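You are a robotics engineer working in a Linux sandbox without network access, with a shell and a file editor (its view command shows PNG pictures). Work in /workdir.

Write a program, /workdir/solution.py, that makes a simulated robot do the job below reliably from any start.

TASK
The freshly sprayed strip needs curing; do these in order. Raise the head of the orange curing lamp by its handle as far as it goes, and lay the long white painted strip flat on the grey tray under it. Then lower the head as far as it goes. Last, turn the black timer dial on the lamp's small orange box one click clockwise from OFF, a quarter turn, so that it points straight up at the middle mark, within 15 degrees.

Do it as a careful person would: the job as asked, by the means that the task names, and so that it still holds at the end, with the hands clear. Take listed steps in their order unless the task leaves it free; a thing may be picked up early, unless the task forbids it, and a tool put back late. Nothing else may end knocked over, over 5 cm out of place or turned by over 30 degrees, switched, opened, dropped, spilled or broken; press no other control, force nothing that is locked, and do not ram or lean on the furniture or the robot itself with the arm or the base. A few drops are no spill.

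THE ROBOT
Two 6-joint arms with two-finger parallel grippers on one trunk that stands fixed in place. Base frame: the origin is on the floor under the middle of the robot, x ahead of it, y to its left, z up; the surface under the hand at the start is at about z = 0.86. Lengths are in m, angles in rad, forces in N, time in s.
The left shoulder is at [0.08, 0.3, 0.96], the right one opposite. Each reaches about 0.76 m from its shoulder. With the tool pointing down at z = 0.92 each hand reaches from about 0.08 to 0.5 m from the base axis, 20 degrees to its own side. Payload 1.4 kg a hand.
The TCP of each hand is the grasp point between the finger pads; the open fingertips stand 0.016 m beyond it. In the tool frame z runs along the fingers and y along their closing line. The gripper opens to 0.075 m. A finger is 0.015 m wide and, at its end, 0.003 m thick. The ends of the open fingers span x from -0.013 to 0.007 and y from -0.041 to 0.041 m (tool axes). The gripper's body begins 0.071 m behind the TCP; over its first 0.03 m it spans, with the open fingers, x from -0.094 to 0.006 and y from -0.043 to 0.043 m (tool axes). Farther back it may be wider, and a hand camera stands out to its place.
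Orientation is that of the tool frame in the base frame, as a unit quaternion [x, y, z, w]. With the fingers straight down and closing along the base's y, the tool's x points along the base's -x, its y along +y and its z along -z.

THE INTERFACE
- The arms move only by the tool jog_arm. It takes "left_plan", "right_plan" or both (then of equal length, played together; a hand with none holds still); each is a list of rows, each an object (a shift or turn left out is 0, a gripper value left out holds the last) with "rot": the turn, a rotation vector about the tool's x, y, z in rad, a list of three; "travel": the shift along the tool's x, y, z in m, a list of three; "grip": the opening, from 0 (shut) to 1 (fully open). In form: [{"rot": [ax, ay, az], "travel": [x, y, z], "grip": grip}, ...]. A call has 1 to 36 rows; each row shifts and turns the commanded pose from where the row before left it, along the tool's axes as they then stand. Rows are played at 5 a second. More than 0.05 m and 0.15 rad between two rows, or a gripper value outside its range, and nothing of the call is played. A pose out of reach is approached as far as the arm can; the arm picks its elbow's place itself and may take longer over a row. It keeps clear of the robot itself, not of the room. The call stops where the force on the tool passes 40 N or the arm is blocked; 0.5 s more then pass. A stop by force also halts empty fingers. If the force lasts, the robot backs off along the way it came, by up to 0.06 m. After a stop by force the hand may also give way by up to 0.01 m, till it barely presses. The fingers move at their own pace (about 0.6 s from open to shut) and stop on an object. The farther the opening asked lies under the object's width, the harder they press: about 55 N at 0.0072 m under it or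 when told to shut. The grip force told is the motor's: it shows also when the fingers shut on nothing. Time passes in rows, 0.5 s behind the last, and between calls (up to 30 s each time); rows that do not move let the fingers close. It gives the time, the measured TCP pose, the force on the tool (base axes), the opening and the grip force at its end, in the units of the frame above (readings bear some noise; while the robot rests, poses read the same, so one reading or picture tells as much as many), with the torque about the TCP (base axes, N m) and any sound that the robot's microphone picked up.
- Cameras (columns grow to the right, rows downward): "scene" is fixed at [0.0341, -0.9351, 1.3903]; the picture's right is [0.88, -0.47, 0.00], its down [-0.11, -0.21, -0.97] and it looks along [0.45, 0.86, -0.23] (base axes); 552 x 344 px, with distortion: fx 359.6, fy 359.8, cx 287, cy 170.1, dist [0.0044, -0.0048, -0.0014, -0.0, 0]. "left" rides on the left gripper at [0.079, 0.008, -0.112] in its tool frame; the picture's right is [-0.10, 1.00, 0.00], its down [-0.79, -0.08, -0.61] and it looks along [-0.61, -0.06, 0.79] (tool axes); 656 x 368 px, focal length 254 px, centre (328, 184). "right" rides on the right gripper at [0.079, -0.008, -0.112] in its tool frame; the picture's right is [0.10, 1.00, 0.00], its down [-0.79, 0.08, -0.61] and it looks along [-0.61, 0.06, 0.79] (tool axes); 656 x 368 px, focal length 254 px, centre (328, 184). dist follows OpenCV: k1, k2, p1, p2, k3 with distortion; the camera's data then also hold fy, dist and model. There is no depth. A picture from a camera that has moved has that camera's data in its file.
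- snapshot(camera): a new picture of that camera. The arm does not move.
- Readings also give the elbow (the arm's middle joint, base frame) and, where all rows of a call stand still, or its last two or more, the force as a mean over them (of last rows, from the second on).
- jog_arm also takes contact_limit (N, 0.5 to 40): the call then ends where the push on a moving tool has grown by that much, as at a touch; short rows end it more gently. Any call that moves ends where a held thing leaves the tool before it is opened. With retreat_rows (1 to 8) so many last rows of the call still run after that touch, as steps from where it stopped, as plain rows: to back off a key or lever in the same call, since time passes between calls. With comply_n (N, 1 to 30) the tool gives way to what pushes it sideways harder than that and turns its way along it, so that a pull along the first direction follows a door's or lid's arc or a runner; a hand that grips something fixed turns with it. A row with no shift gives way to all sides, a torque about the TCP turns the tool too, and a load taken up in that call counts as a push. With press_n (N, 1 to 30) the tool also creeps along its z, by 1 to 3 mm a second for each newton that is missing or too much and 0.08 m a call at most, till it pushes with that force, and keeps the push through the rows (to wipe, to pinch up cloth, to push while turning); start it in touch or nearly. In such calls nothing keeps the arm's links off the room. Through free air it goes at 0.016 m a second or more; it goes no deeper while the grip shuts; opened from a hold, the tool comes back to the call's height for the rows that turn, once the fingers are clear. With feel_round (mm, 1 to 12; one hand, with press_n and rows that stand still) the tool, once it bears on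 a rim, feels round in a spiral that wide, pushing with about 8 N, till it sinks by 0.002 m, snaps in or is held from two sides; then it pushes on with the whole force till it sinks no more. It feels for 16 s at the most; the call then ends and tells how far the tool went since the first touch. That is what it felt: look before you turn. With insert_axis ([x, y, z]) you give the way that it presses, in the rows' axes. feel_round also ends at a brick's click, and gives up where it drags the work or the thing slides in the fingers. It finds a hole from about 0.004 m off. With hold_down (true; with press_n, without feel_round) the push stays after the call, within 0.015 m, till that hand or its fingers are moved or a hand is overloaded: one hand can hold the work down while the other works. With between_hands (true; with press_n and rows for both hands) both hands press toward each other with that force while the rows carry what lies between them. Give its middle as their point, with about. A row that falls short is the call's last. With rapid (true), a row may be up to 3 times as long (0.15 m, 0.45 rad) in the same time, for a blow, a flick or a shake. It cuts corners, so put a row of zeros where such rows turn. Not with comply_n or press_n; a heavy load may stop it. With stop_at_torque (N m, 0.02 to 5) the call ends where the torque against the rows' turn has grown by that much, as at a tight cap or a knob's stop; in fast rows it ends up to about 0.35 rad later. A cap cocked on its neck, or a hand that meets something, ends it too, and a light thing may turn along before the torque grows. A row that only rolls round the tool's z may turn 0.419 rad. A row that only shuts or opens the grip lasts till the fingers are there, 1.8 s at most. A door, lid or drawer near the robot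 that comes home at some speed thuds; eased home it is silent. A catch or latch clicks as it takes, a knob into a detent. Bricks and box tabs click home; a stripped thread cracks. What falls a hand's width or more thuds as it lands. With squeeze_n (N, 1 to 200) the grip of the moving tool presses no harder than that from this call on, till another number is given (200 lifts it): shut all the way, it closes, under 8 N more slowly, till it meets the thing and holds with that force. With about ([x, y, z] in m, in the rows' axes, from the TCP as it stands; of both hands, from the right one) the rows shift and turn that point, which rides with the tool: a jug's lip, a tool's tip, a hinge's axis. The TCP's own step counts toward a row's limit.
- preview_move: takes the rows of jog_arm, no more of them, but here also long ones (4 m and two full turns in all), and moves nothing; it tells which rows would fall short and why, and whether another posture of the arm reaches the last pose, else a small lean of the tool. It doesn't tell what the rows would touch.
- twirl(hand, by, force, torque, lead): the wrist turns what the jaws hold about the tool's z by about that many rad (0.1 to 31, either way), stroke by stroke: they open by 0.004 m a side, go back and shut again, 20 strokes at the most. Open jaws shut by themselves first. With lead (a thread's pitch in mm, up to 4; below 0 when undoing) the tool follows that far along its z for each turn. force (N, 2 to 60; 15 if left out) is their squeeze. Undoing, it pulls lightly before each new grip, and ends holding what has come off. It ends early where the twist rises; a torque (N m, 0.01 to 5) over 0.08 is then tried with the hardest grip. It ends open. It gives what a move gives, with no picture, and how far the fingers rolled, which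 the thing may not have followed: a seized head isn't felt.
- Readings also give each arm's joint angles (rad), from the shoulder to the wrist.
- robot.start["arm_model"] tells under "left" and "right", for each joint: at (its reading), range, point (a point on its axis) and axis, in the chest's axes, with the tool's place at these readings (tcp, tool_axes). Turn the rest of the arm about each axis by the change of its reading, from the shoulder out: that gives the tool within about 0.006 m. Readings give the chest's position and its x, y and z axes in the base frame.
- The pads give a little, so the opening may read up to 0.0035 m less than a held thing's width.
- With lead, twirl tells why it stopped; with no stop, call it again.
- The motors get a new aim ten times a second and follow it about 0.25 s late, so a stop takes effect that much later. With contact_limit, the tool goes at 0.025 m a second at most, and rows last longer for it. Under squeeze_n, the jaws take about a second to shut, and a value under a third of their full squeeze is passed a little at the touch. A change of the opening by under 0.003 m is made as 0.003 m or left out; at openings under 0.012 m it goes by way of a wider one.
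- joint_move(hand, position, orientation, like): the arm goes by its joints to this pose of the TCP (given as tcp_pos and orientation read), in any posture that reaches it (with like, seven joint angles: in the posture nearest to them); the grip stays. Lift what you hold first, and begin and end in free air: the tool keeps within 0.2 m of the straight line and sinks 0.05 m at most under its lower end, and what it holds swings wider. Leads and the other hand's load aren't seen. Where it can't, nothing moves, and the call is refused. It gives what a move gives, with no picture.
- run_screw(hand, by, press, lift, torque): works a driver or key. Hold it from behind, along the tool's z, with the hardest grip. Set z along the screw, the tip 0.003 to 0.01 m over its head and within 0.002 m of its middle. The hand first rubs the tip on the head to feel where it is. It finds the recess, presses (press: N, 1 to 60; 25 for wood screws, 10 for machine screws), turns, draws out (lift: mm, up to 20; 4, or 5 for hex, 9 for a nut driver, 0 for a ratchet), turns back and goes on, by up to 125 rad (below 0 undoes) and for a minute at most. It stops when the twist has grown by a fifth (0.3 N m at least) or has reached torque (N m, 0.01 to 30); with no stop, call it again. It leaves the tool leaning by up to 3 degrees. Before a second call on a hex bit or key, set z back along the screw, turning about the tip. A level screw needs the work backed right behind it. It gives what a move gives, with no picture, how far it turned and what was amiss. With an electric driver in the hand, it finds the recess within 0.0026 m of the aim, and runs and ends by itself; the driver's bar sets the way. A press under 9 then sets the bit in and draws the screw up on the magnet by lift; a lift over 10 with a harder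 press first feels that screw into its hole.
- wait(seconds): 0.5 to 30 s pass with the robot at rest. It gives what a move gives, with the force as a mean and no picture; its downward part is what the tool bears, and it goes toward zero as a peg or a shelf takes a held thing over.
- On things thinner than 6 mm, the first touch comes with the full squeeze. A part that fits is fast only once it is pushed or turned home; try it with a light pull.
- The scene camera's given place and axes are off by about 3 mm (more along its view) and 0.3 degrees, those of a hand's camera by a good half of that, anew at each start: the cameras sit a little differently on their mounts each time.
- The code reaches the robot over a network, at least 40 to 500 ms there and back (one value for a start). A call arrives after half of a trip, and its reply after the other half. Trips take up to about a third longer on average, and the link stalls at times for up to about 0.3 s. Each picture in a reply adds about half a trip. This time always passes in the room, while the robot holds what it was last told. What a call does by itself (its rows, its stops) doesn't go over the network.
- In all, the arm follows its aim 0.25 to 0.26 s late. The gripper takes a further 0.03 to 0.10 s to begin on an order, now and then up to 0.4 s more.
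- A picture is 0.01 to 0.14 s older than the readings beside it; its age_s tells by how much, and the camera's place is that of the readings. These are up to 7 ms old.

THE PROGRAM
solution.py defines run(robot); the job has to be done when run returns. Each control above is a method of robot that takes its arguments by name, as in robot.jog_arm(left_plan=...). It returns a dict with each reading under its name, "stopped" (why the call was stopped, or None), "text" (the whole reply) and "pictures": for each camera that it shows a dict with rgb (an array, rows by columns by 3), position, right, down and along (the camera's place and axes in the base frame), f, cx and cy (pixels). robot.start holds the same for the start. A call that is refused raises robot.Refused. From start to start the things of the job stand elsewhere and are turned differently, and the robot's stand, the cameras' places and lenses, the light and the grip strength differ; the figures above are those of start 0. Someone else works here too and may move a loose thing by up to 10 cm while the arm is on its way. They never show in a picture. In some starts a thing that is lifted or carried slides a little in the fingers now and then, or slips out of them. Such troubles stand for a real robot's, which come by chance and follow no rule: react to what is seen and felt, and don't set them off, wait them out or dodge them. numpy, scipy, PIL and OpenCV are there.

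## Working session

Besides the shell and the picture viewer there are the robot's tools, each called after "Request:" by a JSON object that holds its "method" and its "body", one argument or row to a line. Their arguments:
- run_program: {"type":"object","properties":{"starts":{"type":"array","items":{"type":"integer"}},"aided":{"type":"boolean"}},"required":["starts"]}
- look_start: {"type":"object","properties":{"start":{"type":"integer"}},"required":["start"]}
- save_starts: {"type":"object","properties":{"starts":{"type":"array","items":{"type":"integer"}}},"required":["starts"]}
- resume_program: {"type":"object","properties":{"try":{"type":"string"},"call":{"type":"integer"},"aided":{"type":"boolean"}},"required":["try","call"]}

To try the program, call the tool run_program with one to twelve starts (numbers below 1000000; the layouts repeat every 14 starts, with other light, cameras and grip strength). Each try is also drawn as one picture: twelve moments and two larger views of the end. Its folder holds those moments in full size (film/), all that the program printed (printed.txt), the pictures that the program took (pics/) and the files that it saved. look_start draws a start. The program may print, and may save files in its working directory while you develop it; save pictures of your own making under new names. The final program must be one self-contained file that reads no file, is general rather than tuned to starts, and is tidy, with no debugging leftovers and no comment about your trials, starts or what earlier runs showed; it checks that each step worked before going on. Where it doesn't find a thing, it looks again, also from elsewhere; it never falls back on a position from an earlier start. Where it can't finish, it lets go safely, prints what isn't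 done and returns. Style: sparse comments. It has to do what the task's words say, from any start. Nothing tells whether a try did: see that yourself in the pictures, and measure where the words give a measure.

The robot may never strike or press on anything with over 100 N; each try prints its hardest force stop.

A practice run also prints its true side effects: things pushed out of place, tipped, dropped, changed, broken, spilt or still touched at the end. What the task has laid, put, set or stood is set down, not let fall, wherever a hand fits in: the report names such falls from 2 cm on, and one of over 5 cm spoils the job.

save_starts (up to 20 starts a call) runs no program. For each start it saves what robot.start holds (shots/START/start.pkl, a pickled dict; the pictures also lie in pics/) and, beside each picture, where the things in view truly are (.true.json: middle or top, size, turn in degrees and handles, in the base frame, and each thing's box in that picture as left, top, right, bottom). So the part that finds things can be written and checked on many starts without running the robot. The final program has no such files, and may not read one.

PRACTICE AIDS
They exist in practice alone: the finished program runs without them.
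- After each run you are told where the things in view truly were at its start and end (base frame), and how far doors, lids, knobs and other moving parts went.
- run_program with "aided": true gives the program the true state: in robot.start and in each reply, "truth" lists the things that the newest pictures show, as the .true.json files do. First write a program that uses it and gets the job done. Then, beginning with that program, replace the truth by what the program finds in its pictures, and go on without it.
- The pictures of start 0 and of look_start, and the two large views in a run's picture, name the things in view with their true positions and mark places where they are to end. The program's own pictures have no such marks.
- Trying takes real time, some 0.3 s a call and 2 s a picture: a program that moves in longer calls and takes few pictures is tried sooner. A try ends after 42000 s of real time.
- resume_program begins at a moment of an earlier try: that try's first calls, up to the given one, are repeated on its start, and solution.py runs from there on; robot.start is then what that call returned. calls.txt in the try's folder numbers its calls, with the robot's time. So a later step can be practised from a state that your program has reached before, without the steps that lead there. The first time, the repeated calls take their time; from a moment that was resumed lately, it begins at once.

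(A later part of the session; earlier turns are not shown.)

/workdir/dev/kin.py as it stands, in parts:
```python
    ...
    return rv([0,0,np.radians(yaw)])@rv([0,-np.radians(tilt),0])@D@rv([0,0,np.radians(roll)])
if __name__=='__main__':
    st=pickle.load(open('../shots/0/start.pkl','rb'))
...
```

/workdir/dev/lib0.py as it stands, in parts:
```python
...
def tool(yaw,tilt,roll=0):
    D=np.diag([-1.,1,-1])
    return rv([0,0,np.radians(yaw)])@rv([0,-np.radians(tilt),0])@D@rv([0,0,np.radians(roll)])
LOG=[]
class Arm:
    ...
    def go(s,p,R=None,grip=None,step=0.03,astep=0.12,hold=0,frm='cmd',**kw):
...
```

```bash
cd /workdir; ls -R runs/002_start0 | head -40; head -40 runs/002_start0/printed.txt | cut -c1-400; cat runs/002_start0/calls.txt | cut -c1-200 | head
cd dev; cat >> lib0.py <<'EOF'
    def snap(s):
        r=s.r.snapshot(camera=s.side)
        LOG.append(dict(side=s.side,p=s.p,R=s.R,rep=s.last,pic=r['pictures'][s.side],truth=r.get('truth')))
        return r['pictures'][s.side]
EOF
cat lib0.py > ../solution.py; cat >> ../solution.py <<'EOF'
def run(robot):
    L=Arm(robot,'left');R=Arm(robot,'right')
    LOG.append(dict(side=None,rep=robot.start))
    try:
        R.go(R.p+[-0.03,0,0.1])
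        L.go(L.p+[-0.03,0,0.1])
        R.go([0.33,-0.25,1.1],tool(0,30),hold=1);R.snap()
        L.go([0.35,0.25,1.1],tool(0,25),hold=1);L.snap()
        R.go([0.33,-0.2,1.1],tool(20,45),hold=1);R.snap()
        R.go([0.36,-0.2,1.2],tool(0,65),hold=1);R.snap()
        R.go([0.38,-0.22,1.2],tool(0,90,90),hold=1);R.snap()
        R.go([0.38,-0.22,1.2],tool(0,60,0),hold=1);R.snap()
        R.go([0.38,-0.22,1.0],tool(0,50,0),hold=1);R.snap()
        R.go([0.33,-0.3,1.1],tool(0,30))
        L.go([0.38,0.15,1.1],tool(-25,35),hold=1);L.snap()
        L.go([0.38,0.06,1.0],tool(0,50),hold=1);L.snap()
        L.go([0.42,0.05,0.96],tool(0,50),hold=1);L.snap()
        L.go([0.40,0.05,0.96],tool(0,70,0),hold=1);L.snap()
        L.go([0.40,0.05,0.94],tool(0,85,90),hold=1);L.snap()
        L.go([0.35,0.25,1.1],tool(0,25))
    finally:
        pickle.dump(LOG,open('log.pkl','wb'))
EOF
```

```text
runs/002_start0:
calls.txt
film
film.png
log.pkl
pics
printed.txt
solution.py

runs/002_start0/film:
00_0s.png
01_6s.png
02_6s.png
03_8s.png
04_15s.png
05_15s.png
06_20s.png
07_20s.png
08_25s.png
09_31s.png
10_31s.png
11_35s.png

runs/002_start0/pics:
000_left.json
000_left.png
000_right.json
000_right.png
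000_scene.json
000_scene.png
008_scene.json
008_scene.png
right t 1.4 cmd [ 0.3697 -0.3005  0.9852] err mm [ 0.4  1.4 -5.6] deg [-0.0031  0.8022  0.1138] F [1.9, 0.0, -1.1] stop None []
time_s: 1.4
left_tcp_pos: [0.3981, 0.3014, 0.8864]
left_orientation: [-0.001, 1.0, -0.004, 0.003]
left_contact_force: [-0.3, -0.5, 1.1]
left_wrist_torque: [0.0, 0.04, 0.01]
left_grip_width: 0.075
left_gripper_force: 0.0
left_joint angles: [-0.007, 0.464, 0.0, 1.623, 1.047, 1.564, -0.003]
left_elbow: [0.1981, 0.3009, 1.1962]
right_tcp_pos: [0.3701, -0.2991, 0.9796]
right_orientation: [-0.004, 1.0, -0.001, -0.001]
right_contact_force: [1.9, 0.0, -1.1]
right_wrist_torque: [0.01, -0.08, 0.02]
right_grip_width: 0.075
right_gripper_force: 0.0
right_joint angles: [0.003, 0.318, 0.0, 1.459, 1.367, 1.573, -0.003]
right_elbow: [0.162, -0.3001, 1.211]
right joints allow a turn about the tool's z of: [2.094, -2.094]
chest position: [-0.0001, -0.0001, 0.96]
chest axes: [[1.0, 0.0, 0.0], [0.0, 1.0, 0.0], [0.0, 0.0, 1.0]]
dict_keys(['stopped', 'text', 'time_s', 'left_tcp_pos', 'left_orientation', 'left_contact_force', 'left_wrist_torque', 'left_grip_width', 'left_gripper_force', 'left_joint angles', 'left_elbow', 'right_tcp_pos', 'right_orientation', 'right_contact_force', 'right_wrist_torque', 'right_grip_width', 'right_gripper_force', 'right_joint angles', 'right_elbow', "right joints allow a turn about the tool'
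right t 2.3 cmd [ 0.3697 -0.3005  0.9852] err mm [ 0.5  1.4 -5.6] deg [-0.0031  0.8022  0.1138] F [0.6, 0.4, -1.0] stop None []
right t 3.2 cmd [ 0.3697 -0.3005  0.9852] err mm [ 0.6  1.4 -5.6] deg [-0.0031  0.8022  0.1138] F [0.6, -0.7, -1.8] stop None []
left t 4.7 cmd [0.3681 0.3012 0.9864] err mm [ 0.2  0.9 -5.1] deg [-0.1159  0.9168  0.1124] F [-2.3, -0.3, -3.8] stop None []
right t 6.3 cmd [ 0.33 -0.25  1.1 ] err mm [ 0.8 -1.  -3.4] deg [-0.0297  0.5654  0.1107] F [5.6, -0.2, 5.2] stop None []
left t 8.0 cmd [0.35 0.25 1.1 ] err mm [-2.3  0.9 -6.2] deg [-0.2614  1.2109 -0.4103] F [-1.8, 1.1, -4.9] stop None []
taken dict_keys(['stopped', 'text', 'taken', 'truth', 'pictures'])
right t 9.7 cmd [ 0.33 -0.2   1.1 ] err mm [ 0.2 -2.3  0.3] deg [-0.152   0.4854 -0.5782] F [2.2, -0.2, 4.1] stop None []
right t 11.4 cmd [ 0.36 -0.2   1.2 ] err mm [-1.8 -3.1 -3.2] deg [-0.5713  0.5762  0.0437] F [0.5, -1.1, 1.3] stop None []
right t 14.8 cmd [ 0.38 -0.22  1.2 ] err mm [ 1.  -0.5 -0.4] deg [-0.4009  0.4009  0.2863] F [0.8, -0.4, 3.5] stop None []
right t 18.3 cmd [ 0.38 -0.22  1.2 ] err mm [-1.3  0.6 -0.5] deg [ 0.741  -0.158  -0.3664] F [-1.8, -1.9, -4.5] stop None []
right t 20.4 cmd [ 0.38 -0.22  1.  ] err mm [1.8 0.7 6. ] deg [-0.0898 -0.4144  0.4637] F [2.4, 1.2, 2.9] stop None []
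right t 22.1 cmd [ 0.33 -0.3   1.1 ] err mm [-1.8  0.9 -0.1] deg [-0.0297 -0.2689  0.1107] F [-3.8, 1.6, -6.3] stop None []
left t 23.6 cmd [0.38 0.15 1.1 ] err mm [-2.1  5.3  2.6] deg [ 0.0803 -0.1455  0.4667] F [-2.3, 2.6, -1.6] stop None []
left t 25.5 cmd [0.38 0.06 1.  ] err mm [-0.8  0.8  2.1] deg [-0.4153  0.0977 -0.1936] F [-2.3, 3.2, -1.1] stop None []
left t 26.5 cmd [0.42 0.05 0.96] err mm [-2.3  2.9  5.7] deg [-0.4569 -0.3107  0.1663] F [-2.9, 0.6, 1.3] stop None []
left t 27.8 cmd [0.4  0.05 0.96] err mm [ 1.1 -0.1 -3.3] deg [-0.0281  0.9358 -0.1596] F [3.0, -3.8, 0.9] stop None []
left t 31.3 cmd [0.4  0.05 0.94] err mm [0.9 0.9 3.8] deg [-0.6119 -0.2448  0.428 ] F [-0.9, 0.2, 2.7] stop None []
left t 35.2 cmd [0.35 0.25 1.1 ] err mm [-3.  -0.4  0. ] deg [ 0.211  -0.2937 -0.4226] F [-3.6, 0.2, -6.2] stop None []
1 1.4 s jog_arm
2 2.3 s jog_arm
3 3.2 s jog_arm
4 4.7 s jog_arm
5 6.3 s jog_arm
6 8.0 s jog_arm
7 8.1 s snapshot
8 9.7 s jog_arm
9 11.4 s jog_arm
10 14.8 s jog_arm
```

Request:
{"method": "run_program", "body": {
  "starts": [0],
  "aided": true
}}

```text
start 0: the program ran to its end; ended at 38 s after 28 calls; force stops 0; side effects: none; picture: runs/003_start0/film.png
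truly, at the start (base frame, m): curing lamp head middle [0.679, -0.22, 1.206], slid to 0.055 (shut 0.0, open 0.1); sprayed toe strip middle [0.551, 0.237, 0.869], turned 140.0 degrees; curing tray top [0.64, -0.22, 0.875], turned -90.0 degrees; curing timer middle [0.509, 0.037, 0.92], turned to -0.0 degrees (shut 0.0, open 180.0); bare filler strip middle [0.56, -0.56, 0.869], turned -180.0 degrees; curing lamp middle [0.68, -0.164, 1.127], turned -90.0 degrees; paint mixer middle [0.64, 0.52, 0.995], turned -90.0 degrees; standoff drawer middle [0.573, -0.5, 0.674], slid to 0.0 (shut 0.0, open 0.32); brush drawer middle [0.573, 0.1, 0.674], slid to 0.0 (shut 0.0, open 0.32); paint mixer lid middle [0.678, 0.52, 1.14], turned to -0.0 degrees (shut 0.0, open 100.0)
truly, at the end (base frame, m): curing lamp head middle [0.679, -0.22, 1.206], slid to 0.055 (shut 0.0, open 0.1); sprayed toe strip middle [0.551, 0.237, 0.869], turned 140.0 degrees; curing tray top [0.64, -0.22, 0.875], turned -90.0 degrees; curing timer middle [0.509, 0.037, 0.92], turned to -0.0 degrees (shut 0.0, open 180.0); mixer start button middle [0.481, 0.5, 0.967], slid to -0.0 (shut 0.0, open 0.004); curing lamp middle [0.68, -0.164, 1.127], turned -90.0 degrees; mix time dial middle [0.492, 0.62, 0.988], turned to 60.0 degrees (shut 0.0, open 120.0); bare filler strip middle [0.56, -0.56, 0.869], turned -180.0 degrees; paint mixer lid middle [0.678, 0.52, 1.14], turned to -0.0 degrees (shut 0.0, open 100.0); paint mixer middle [0.64, 0.52, 0.995], turned -90.0 degrees
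truly, parts that move: curing lamp head slides from 0 (shut) to 100 (open) mm: 55 at the start, 55 to 55 on the way, 55 at the end; curing timer turns from 0 (shut) to 180 (open) degrees: -0 at the start, -0 to -0 on the way, -0 at the end; standoff drawer slides from 0 (shut) to 320 (open) mm: 0 at the start, 0 to 0 on the way, 0 at the end; brush drawer slides from 0 (shut) to 320 (open) mm: 0 at the start, 0 to 0 on the way, 0 at the end; paint mixer lid turns from 0 (shut) to 100 (open) degrees: -0 at the start, -0 to -0 on the way, -0 at the end; mixer stop button slides from 0 (shut) to 4 (open) mm: -0 at the start, -0 to -0 on the way, -0 at the end; mixer start button slides from 0 (shut) to 4 (open) mm: -0 at the start, -0 to -0 on the way, -0 at the end; mix time dial turns from 0 (shut) to 120 (open) degrees: 60 at the start, 60 to 60 on the way, 60 at the end
right t 1.5 cmd [ 0.3697 -0.3005  0.9852] err mm [ 0.3  1.7 -6.1] deg [-0.0031  0.8022  0.1138] F [-0.5, 0.0, -2.3] stop None []
left t 2.9 cmd [0.3681 0.3012 0.9864] err mm [-0.7 -0.3 -6.5] deg [-0.2299  0.6873 -0.0021] F [3.4, -0.3, -1.7] stop None []
right t 4.8 cmd [ 0.33 -0.25  1.1 ] err mm [-2.6  0.8  3.2] deg [-0.17    0.4546  0.1917] F [0.3, -1.3, 0.3] stop None []
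left t 6.9 cmd [0.35 0.25 1.1 ] err mm [ 1.2  1.7 -3.1] deg [-0.3605  0.9866  0.0375] F [0.2, 1.3, -2.5] stop None []
right t 8.8 cmd [ 0.33 -0.2   1.1 ] err mm [ 0.6 -0.5  0.4] deg [-0.3421  0.3442 -0.672 ] F [2.6, 0.0, 2.4] stop None []
right t 11.0 cmd [ 0.36 -0.2   1.2 ] err mm [-3.4 -1.5 -5. ] deg [-0.3164  0.7342  0.0701] F [0.0, -1.2, -2.9] stop None []
right t 14.9 cmd [ 0.38 -0.22  1.2 ] err mm [0.8 0.4 0. ] deg [-0.3438  0.573   0.2292] F [1.6, -1.0, 1.7] stop None []
right t 18.8 cmd [ 0.38 -0.22  1.2 ] err mm [0.5 0.7 0.2] deg [ 0.2137 -0.1006 -0.1411] F [0.5, -0.1, 0.3] stop None []
right t 21.3 cmd [ 0.38 -0.22  1.  ] err mm [-1.4  0.1  3.1] deg [-0.1453 -0.0546  0.3116] F [-0.4, 0.2, -0.1] stop None []
right t 23.2 cmd [ 0.33 -0.3   1.1 ] err mm [-1.6  0.6 -1.3] deg [-0.1918 -0.2689 -0.1701] F [-3.1, 2.1, -4.1] stop None []
left t 24.9 cmd [0.38 0.15 1.1 ] err mm [2.9 2.9 2. ] deg [-0.133  -0.0982  0.3994] F [-2.5, 1.7, -2.0] stop None []
left t 27.0 cmd [0.38 0.06 1.  ] err mm [-1.   0.8  5.9] deg [-0.6716 -0.0546 -0.1867] F [2.3, -1.2, 1.4] stop None []
left t 28.5 cmd [0.42 0.05 0.96] err mm [-2.2  3.4  2.1] deg [0.1592 0.0977 0.2006] F [-2.8, 1.8, 0.0] stop None []
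left t 30.2 cmd [0.4  0.05 0.96] err mm [ 1.2  0.4 -2.7] deg [-0.0939  0.6169 -0.0657] F [2.0, -3.1, -1.4] stop None []
left t 34.2 cmd [0.4  0.05 0.94] err mm [0.7 0.  4.6] deg [-0.6225 -0.1255  0.1993] F [-0.6, 1.7, 2.9] stop None []
left t 38.2 cmd [0.35 0.25 1.1 ] err mm [-1.   0.   0.4] deg [ 0.2981 -0.2937 -0.2859] F [-3.8, 0.5, -6.7] stop None []
```

```bash
cd /workdir/dev; cat > mont.py <<'EOF'
import sys,pickle,numpy as np,cv2
def mont(ims,out,cols=2,scale=1.0,rot=True,labels=None):
    T=[]
    for i,im in enumerate(ims):
        im=np.ascontiguousarray(im[::-1,::-1] if rot else im)
        if scale!=1: im=cv2.resize(im,None,fx=scale,fy=scale,interpolation=cv2.INTER_CUBIC if scale>1 else cv2.INTER_AREA)
        cv2.putText(im,str(labels[i] if labels else i),(5,20),0,0.6,(0,255,0),2)
        T.append(im)
    h=max(t.shape[0] for t in T);w=max(t.shape[1] for t in T)
    W=np.zeros((h*((len(T)+cols-1)//cols),w*cols,3),np.uint8)
    for i,t in enumerate(T): W[(i//cols)*h:(i//cols)*h+t.shape[0],(i%cols)*w:(i%cols)*w+t.shape[1]]=t
    cv2.imwrite(out,W[...,::-1])
if __name__=='__main__':
    L=pickle.load(open(sys.argv[1],'rb'))
    mont([l['pic']['rgb'] for l in L if 'pic' in l],'/workdir/m.png',cols=3)
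EOF
python3 mont.py ../runs/003_start0/log.pkl
```

```text
(no output)
```

View /workdir/m.png

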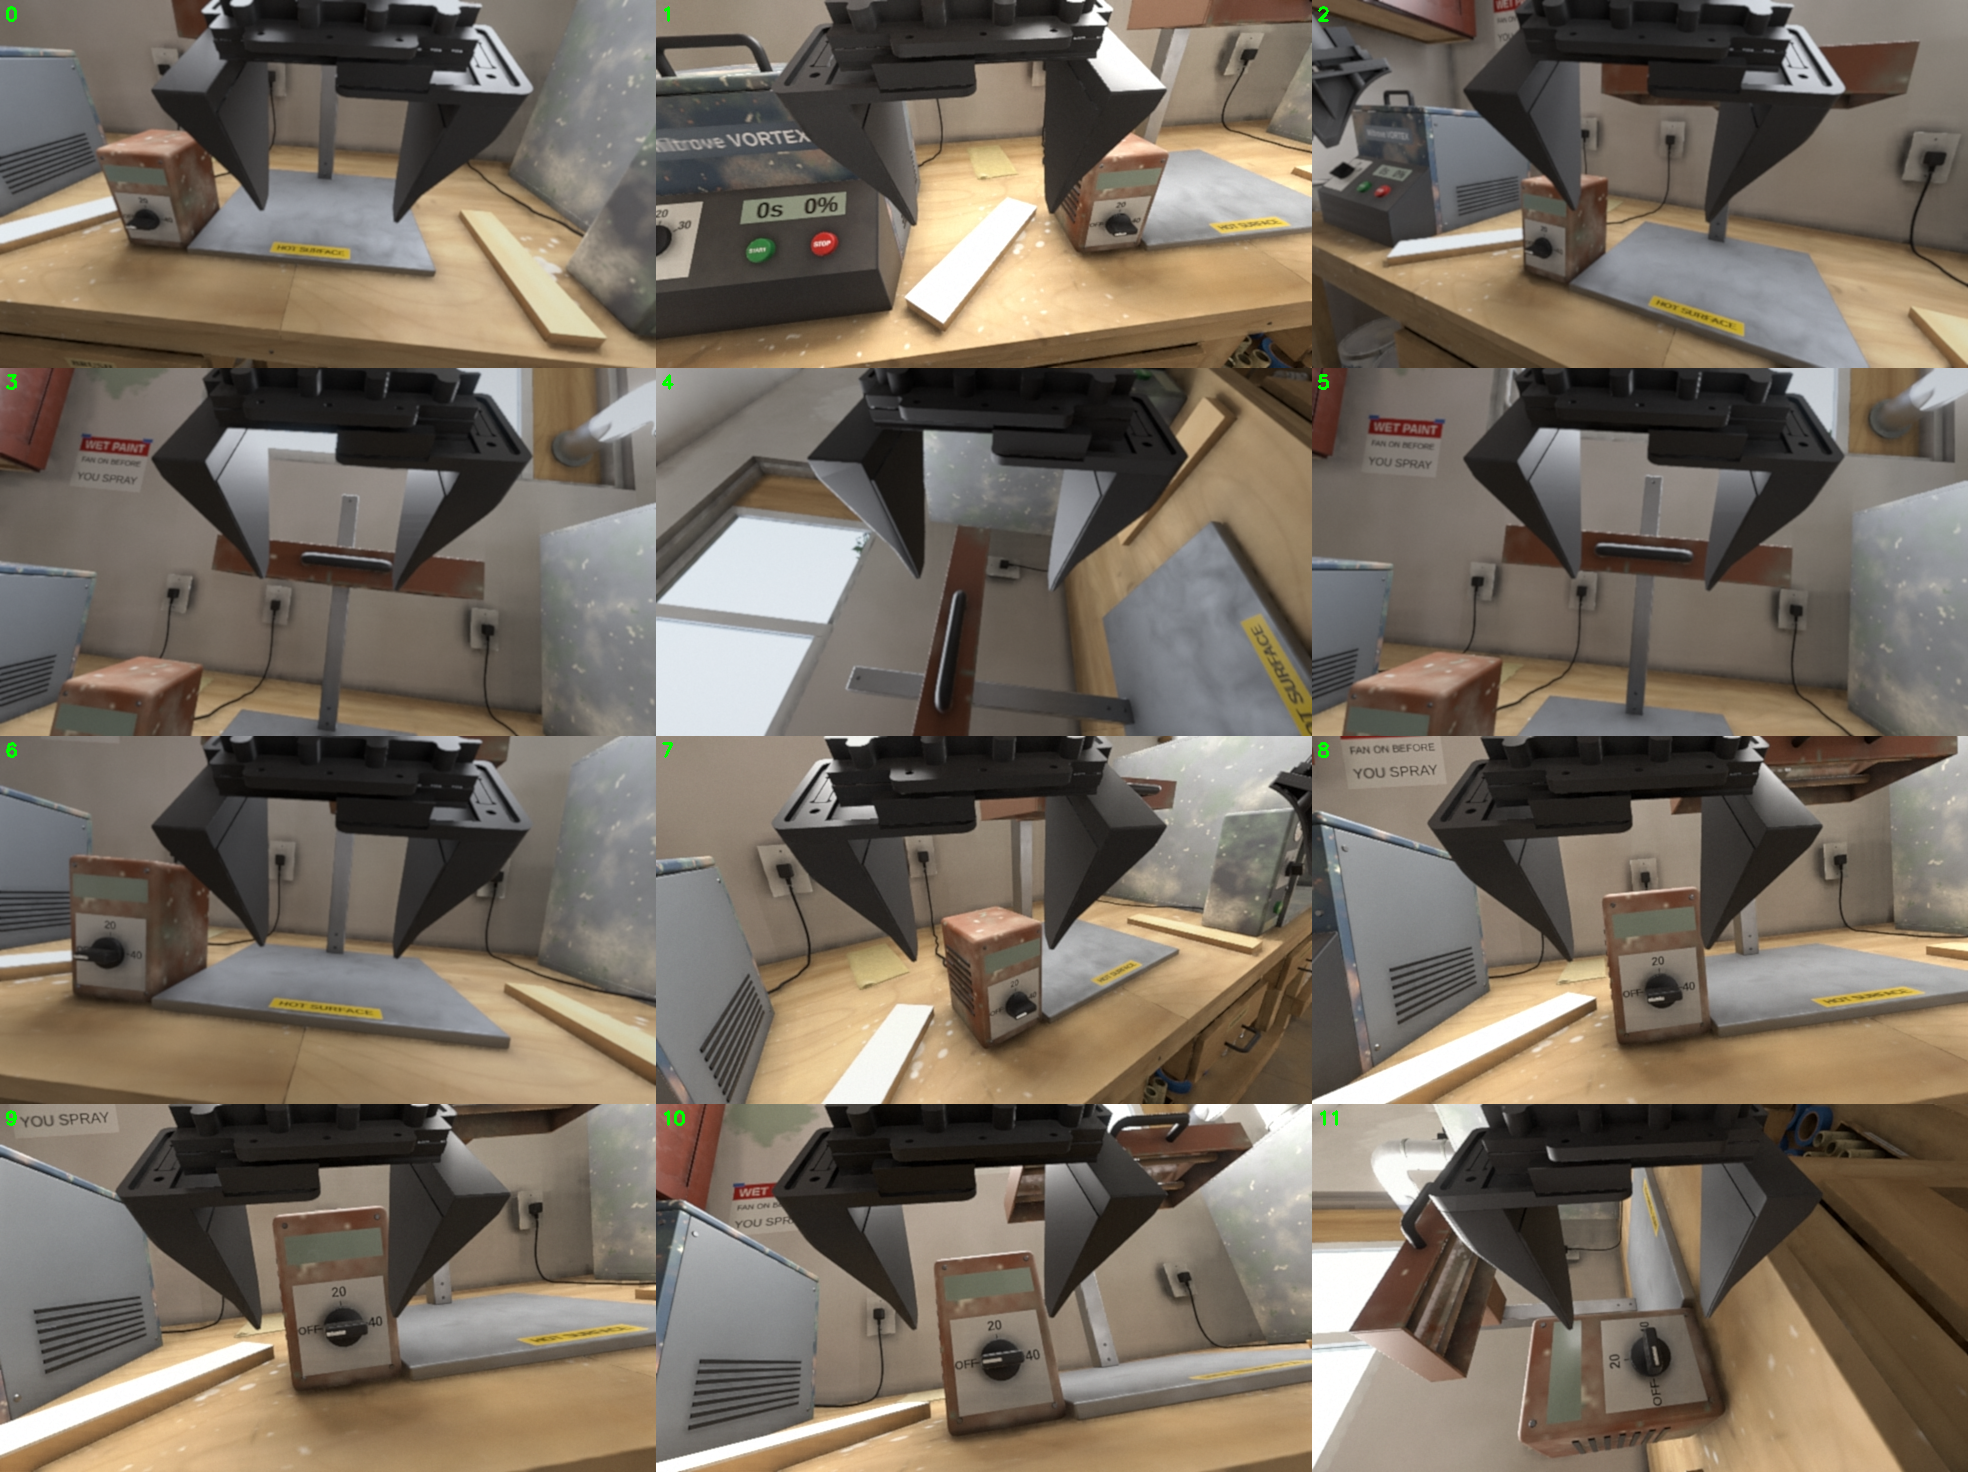

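```bash
cd /workdir/dev; cat > zoom.py <<'EOF'
import sys,pickle,numpy as np,cv2
def zoom(im,x0,y0,x1,y1,s,grid=20):
    c=cv2.resize(np.ascontiguousarray(im[y0:y1,x0:x1]),None,fx=s,fy=s,interpolation=cv2.INTER_CUBIC)
    for x in range((x0//grid+1)*grid,x1,grid):
        X=int((x-x0+.5)*s); cv2.line(c,(X,0),(X,8),(0,255,0),1); cv2.putText(c,str(x),(X-10,20),0,0.35,(0,255,0),1)
        for y in range((y0//grid+1)*grid,y1,grid): cv2.circle(c,(X,int((y-y0+.5)*s)),1,(0,255,0),-1)
    for y in range((y0//grid+1)*grid,y1,grid):
        Y=int((y-y0+.5)*s); cv2.line(c,(0,Y),(8,Y),(0,255,0),1); cv2.putText(c,str(y),(10,Y+4),0,0.35,(0,255,0),1)
    return c
if __name__=='__main__':
    L=[l for l in pickle.load(open(sys.argv[1],'rb')) if 'pic' in l]
    T=[]
    for a in sys.argv[2:]:
        i,x0,y0,x1,y1,s=map(int,a.split(','))
        T.append(zoom(L[i]['pic']['rgb'][::-1,::-1],x0,y0,x1,y1,s))
    W=np.zeros((max(t.shape[0] for t in T),sum(t.shape[1] for t in T),3),np.uint8);x=0
    for t in T: W[:t.shape[0],x:x+t.shape[1]]=t;x+=t.shape[1]
    cv2.imwrite('/workdir/m.png',W[...,::-1])
EOF
python3 zoom.py ../runs/003_start0/log.pkl 9,260,90,420,300,4 10,270,140,430,345,4 11,195,190,425,365,3
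```

```text
(no output)
```

View /workdir/m.png

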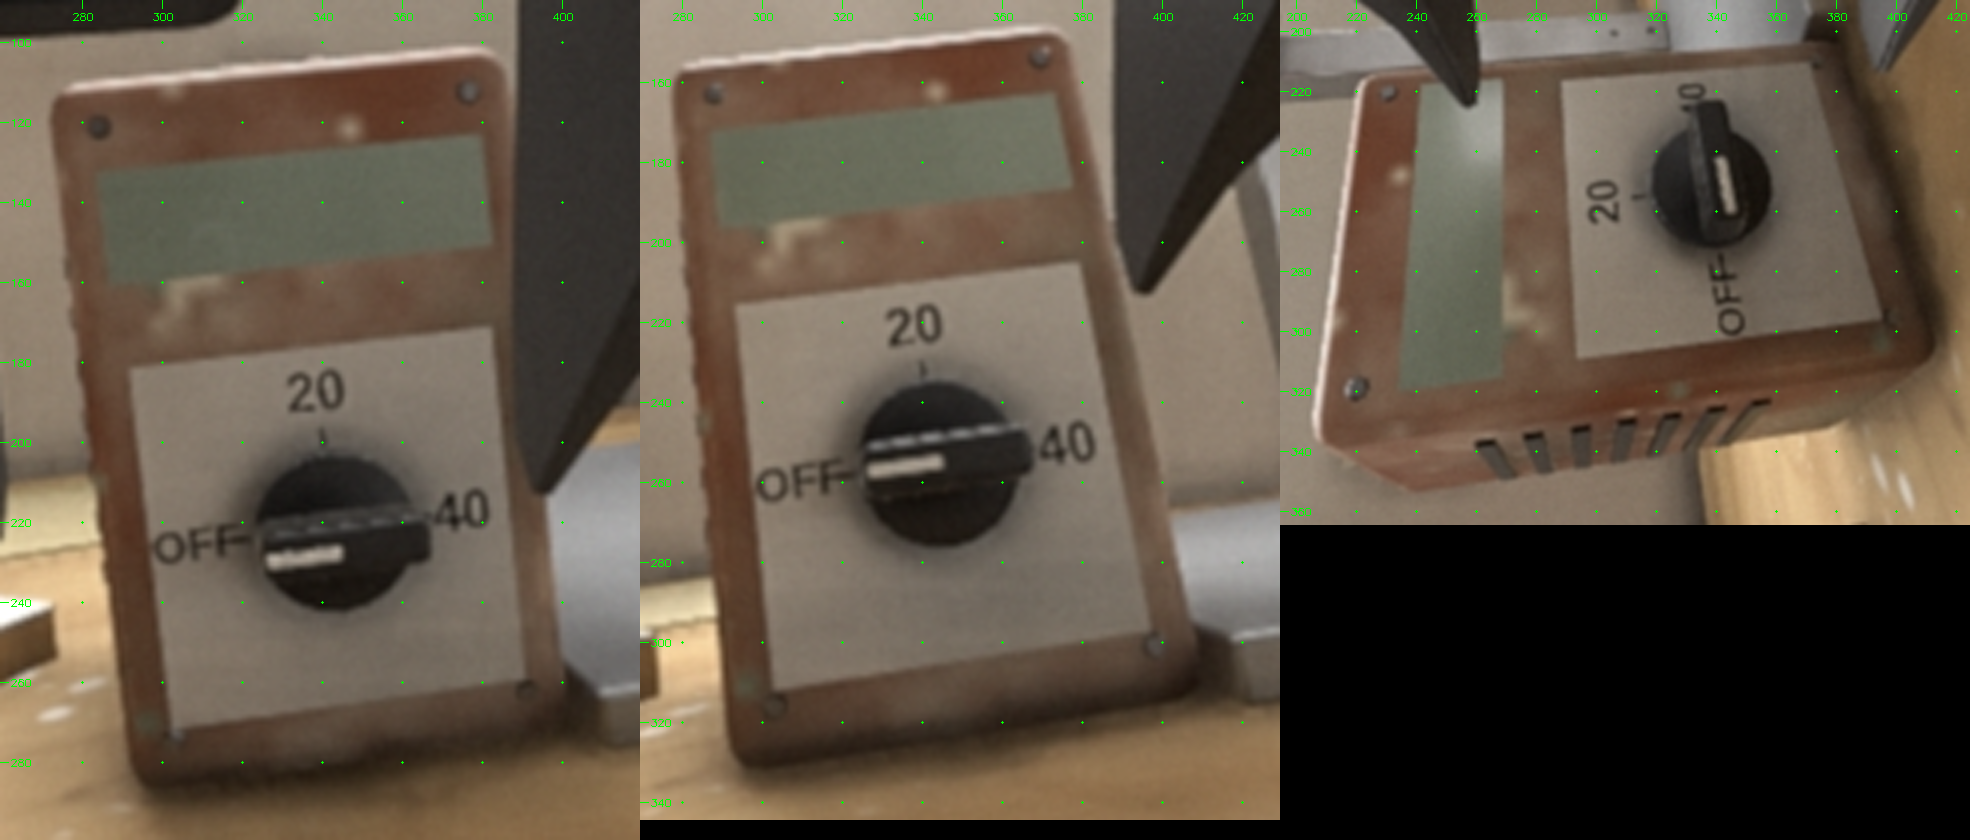

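```bash
cd /workdir/dev; python3 zoom.py ../runs/003_start0/log.pkl 6,50,100,530,330,4; cp ../m.png ../m1.png; python3 zoom.py ../runs/003_start0/log.pkl 0,80,110,460,290,5;cp ../m.png ../m2.png; python3 zoom.py ../runs/003_start0/log.pkl 5,170,90,500,230,3 4,170,140,490,368,3;cp ../m.png ../m3.png;  python3 zoom.py ../runs/003_start0/log.pkl 10,340,0,610,130,4 11,30,60,230,290,4
```

```text
(no output)
```

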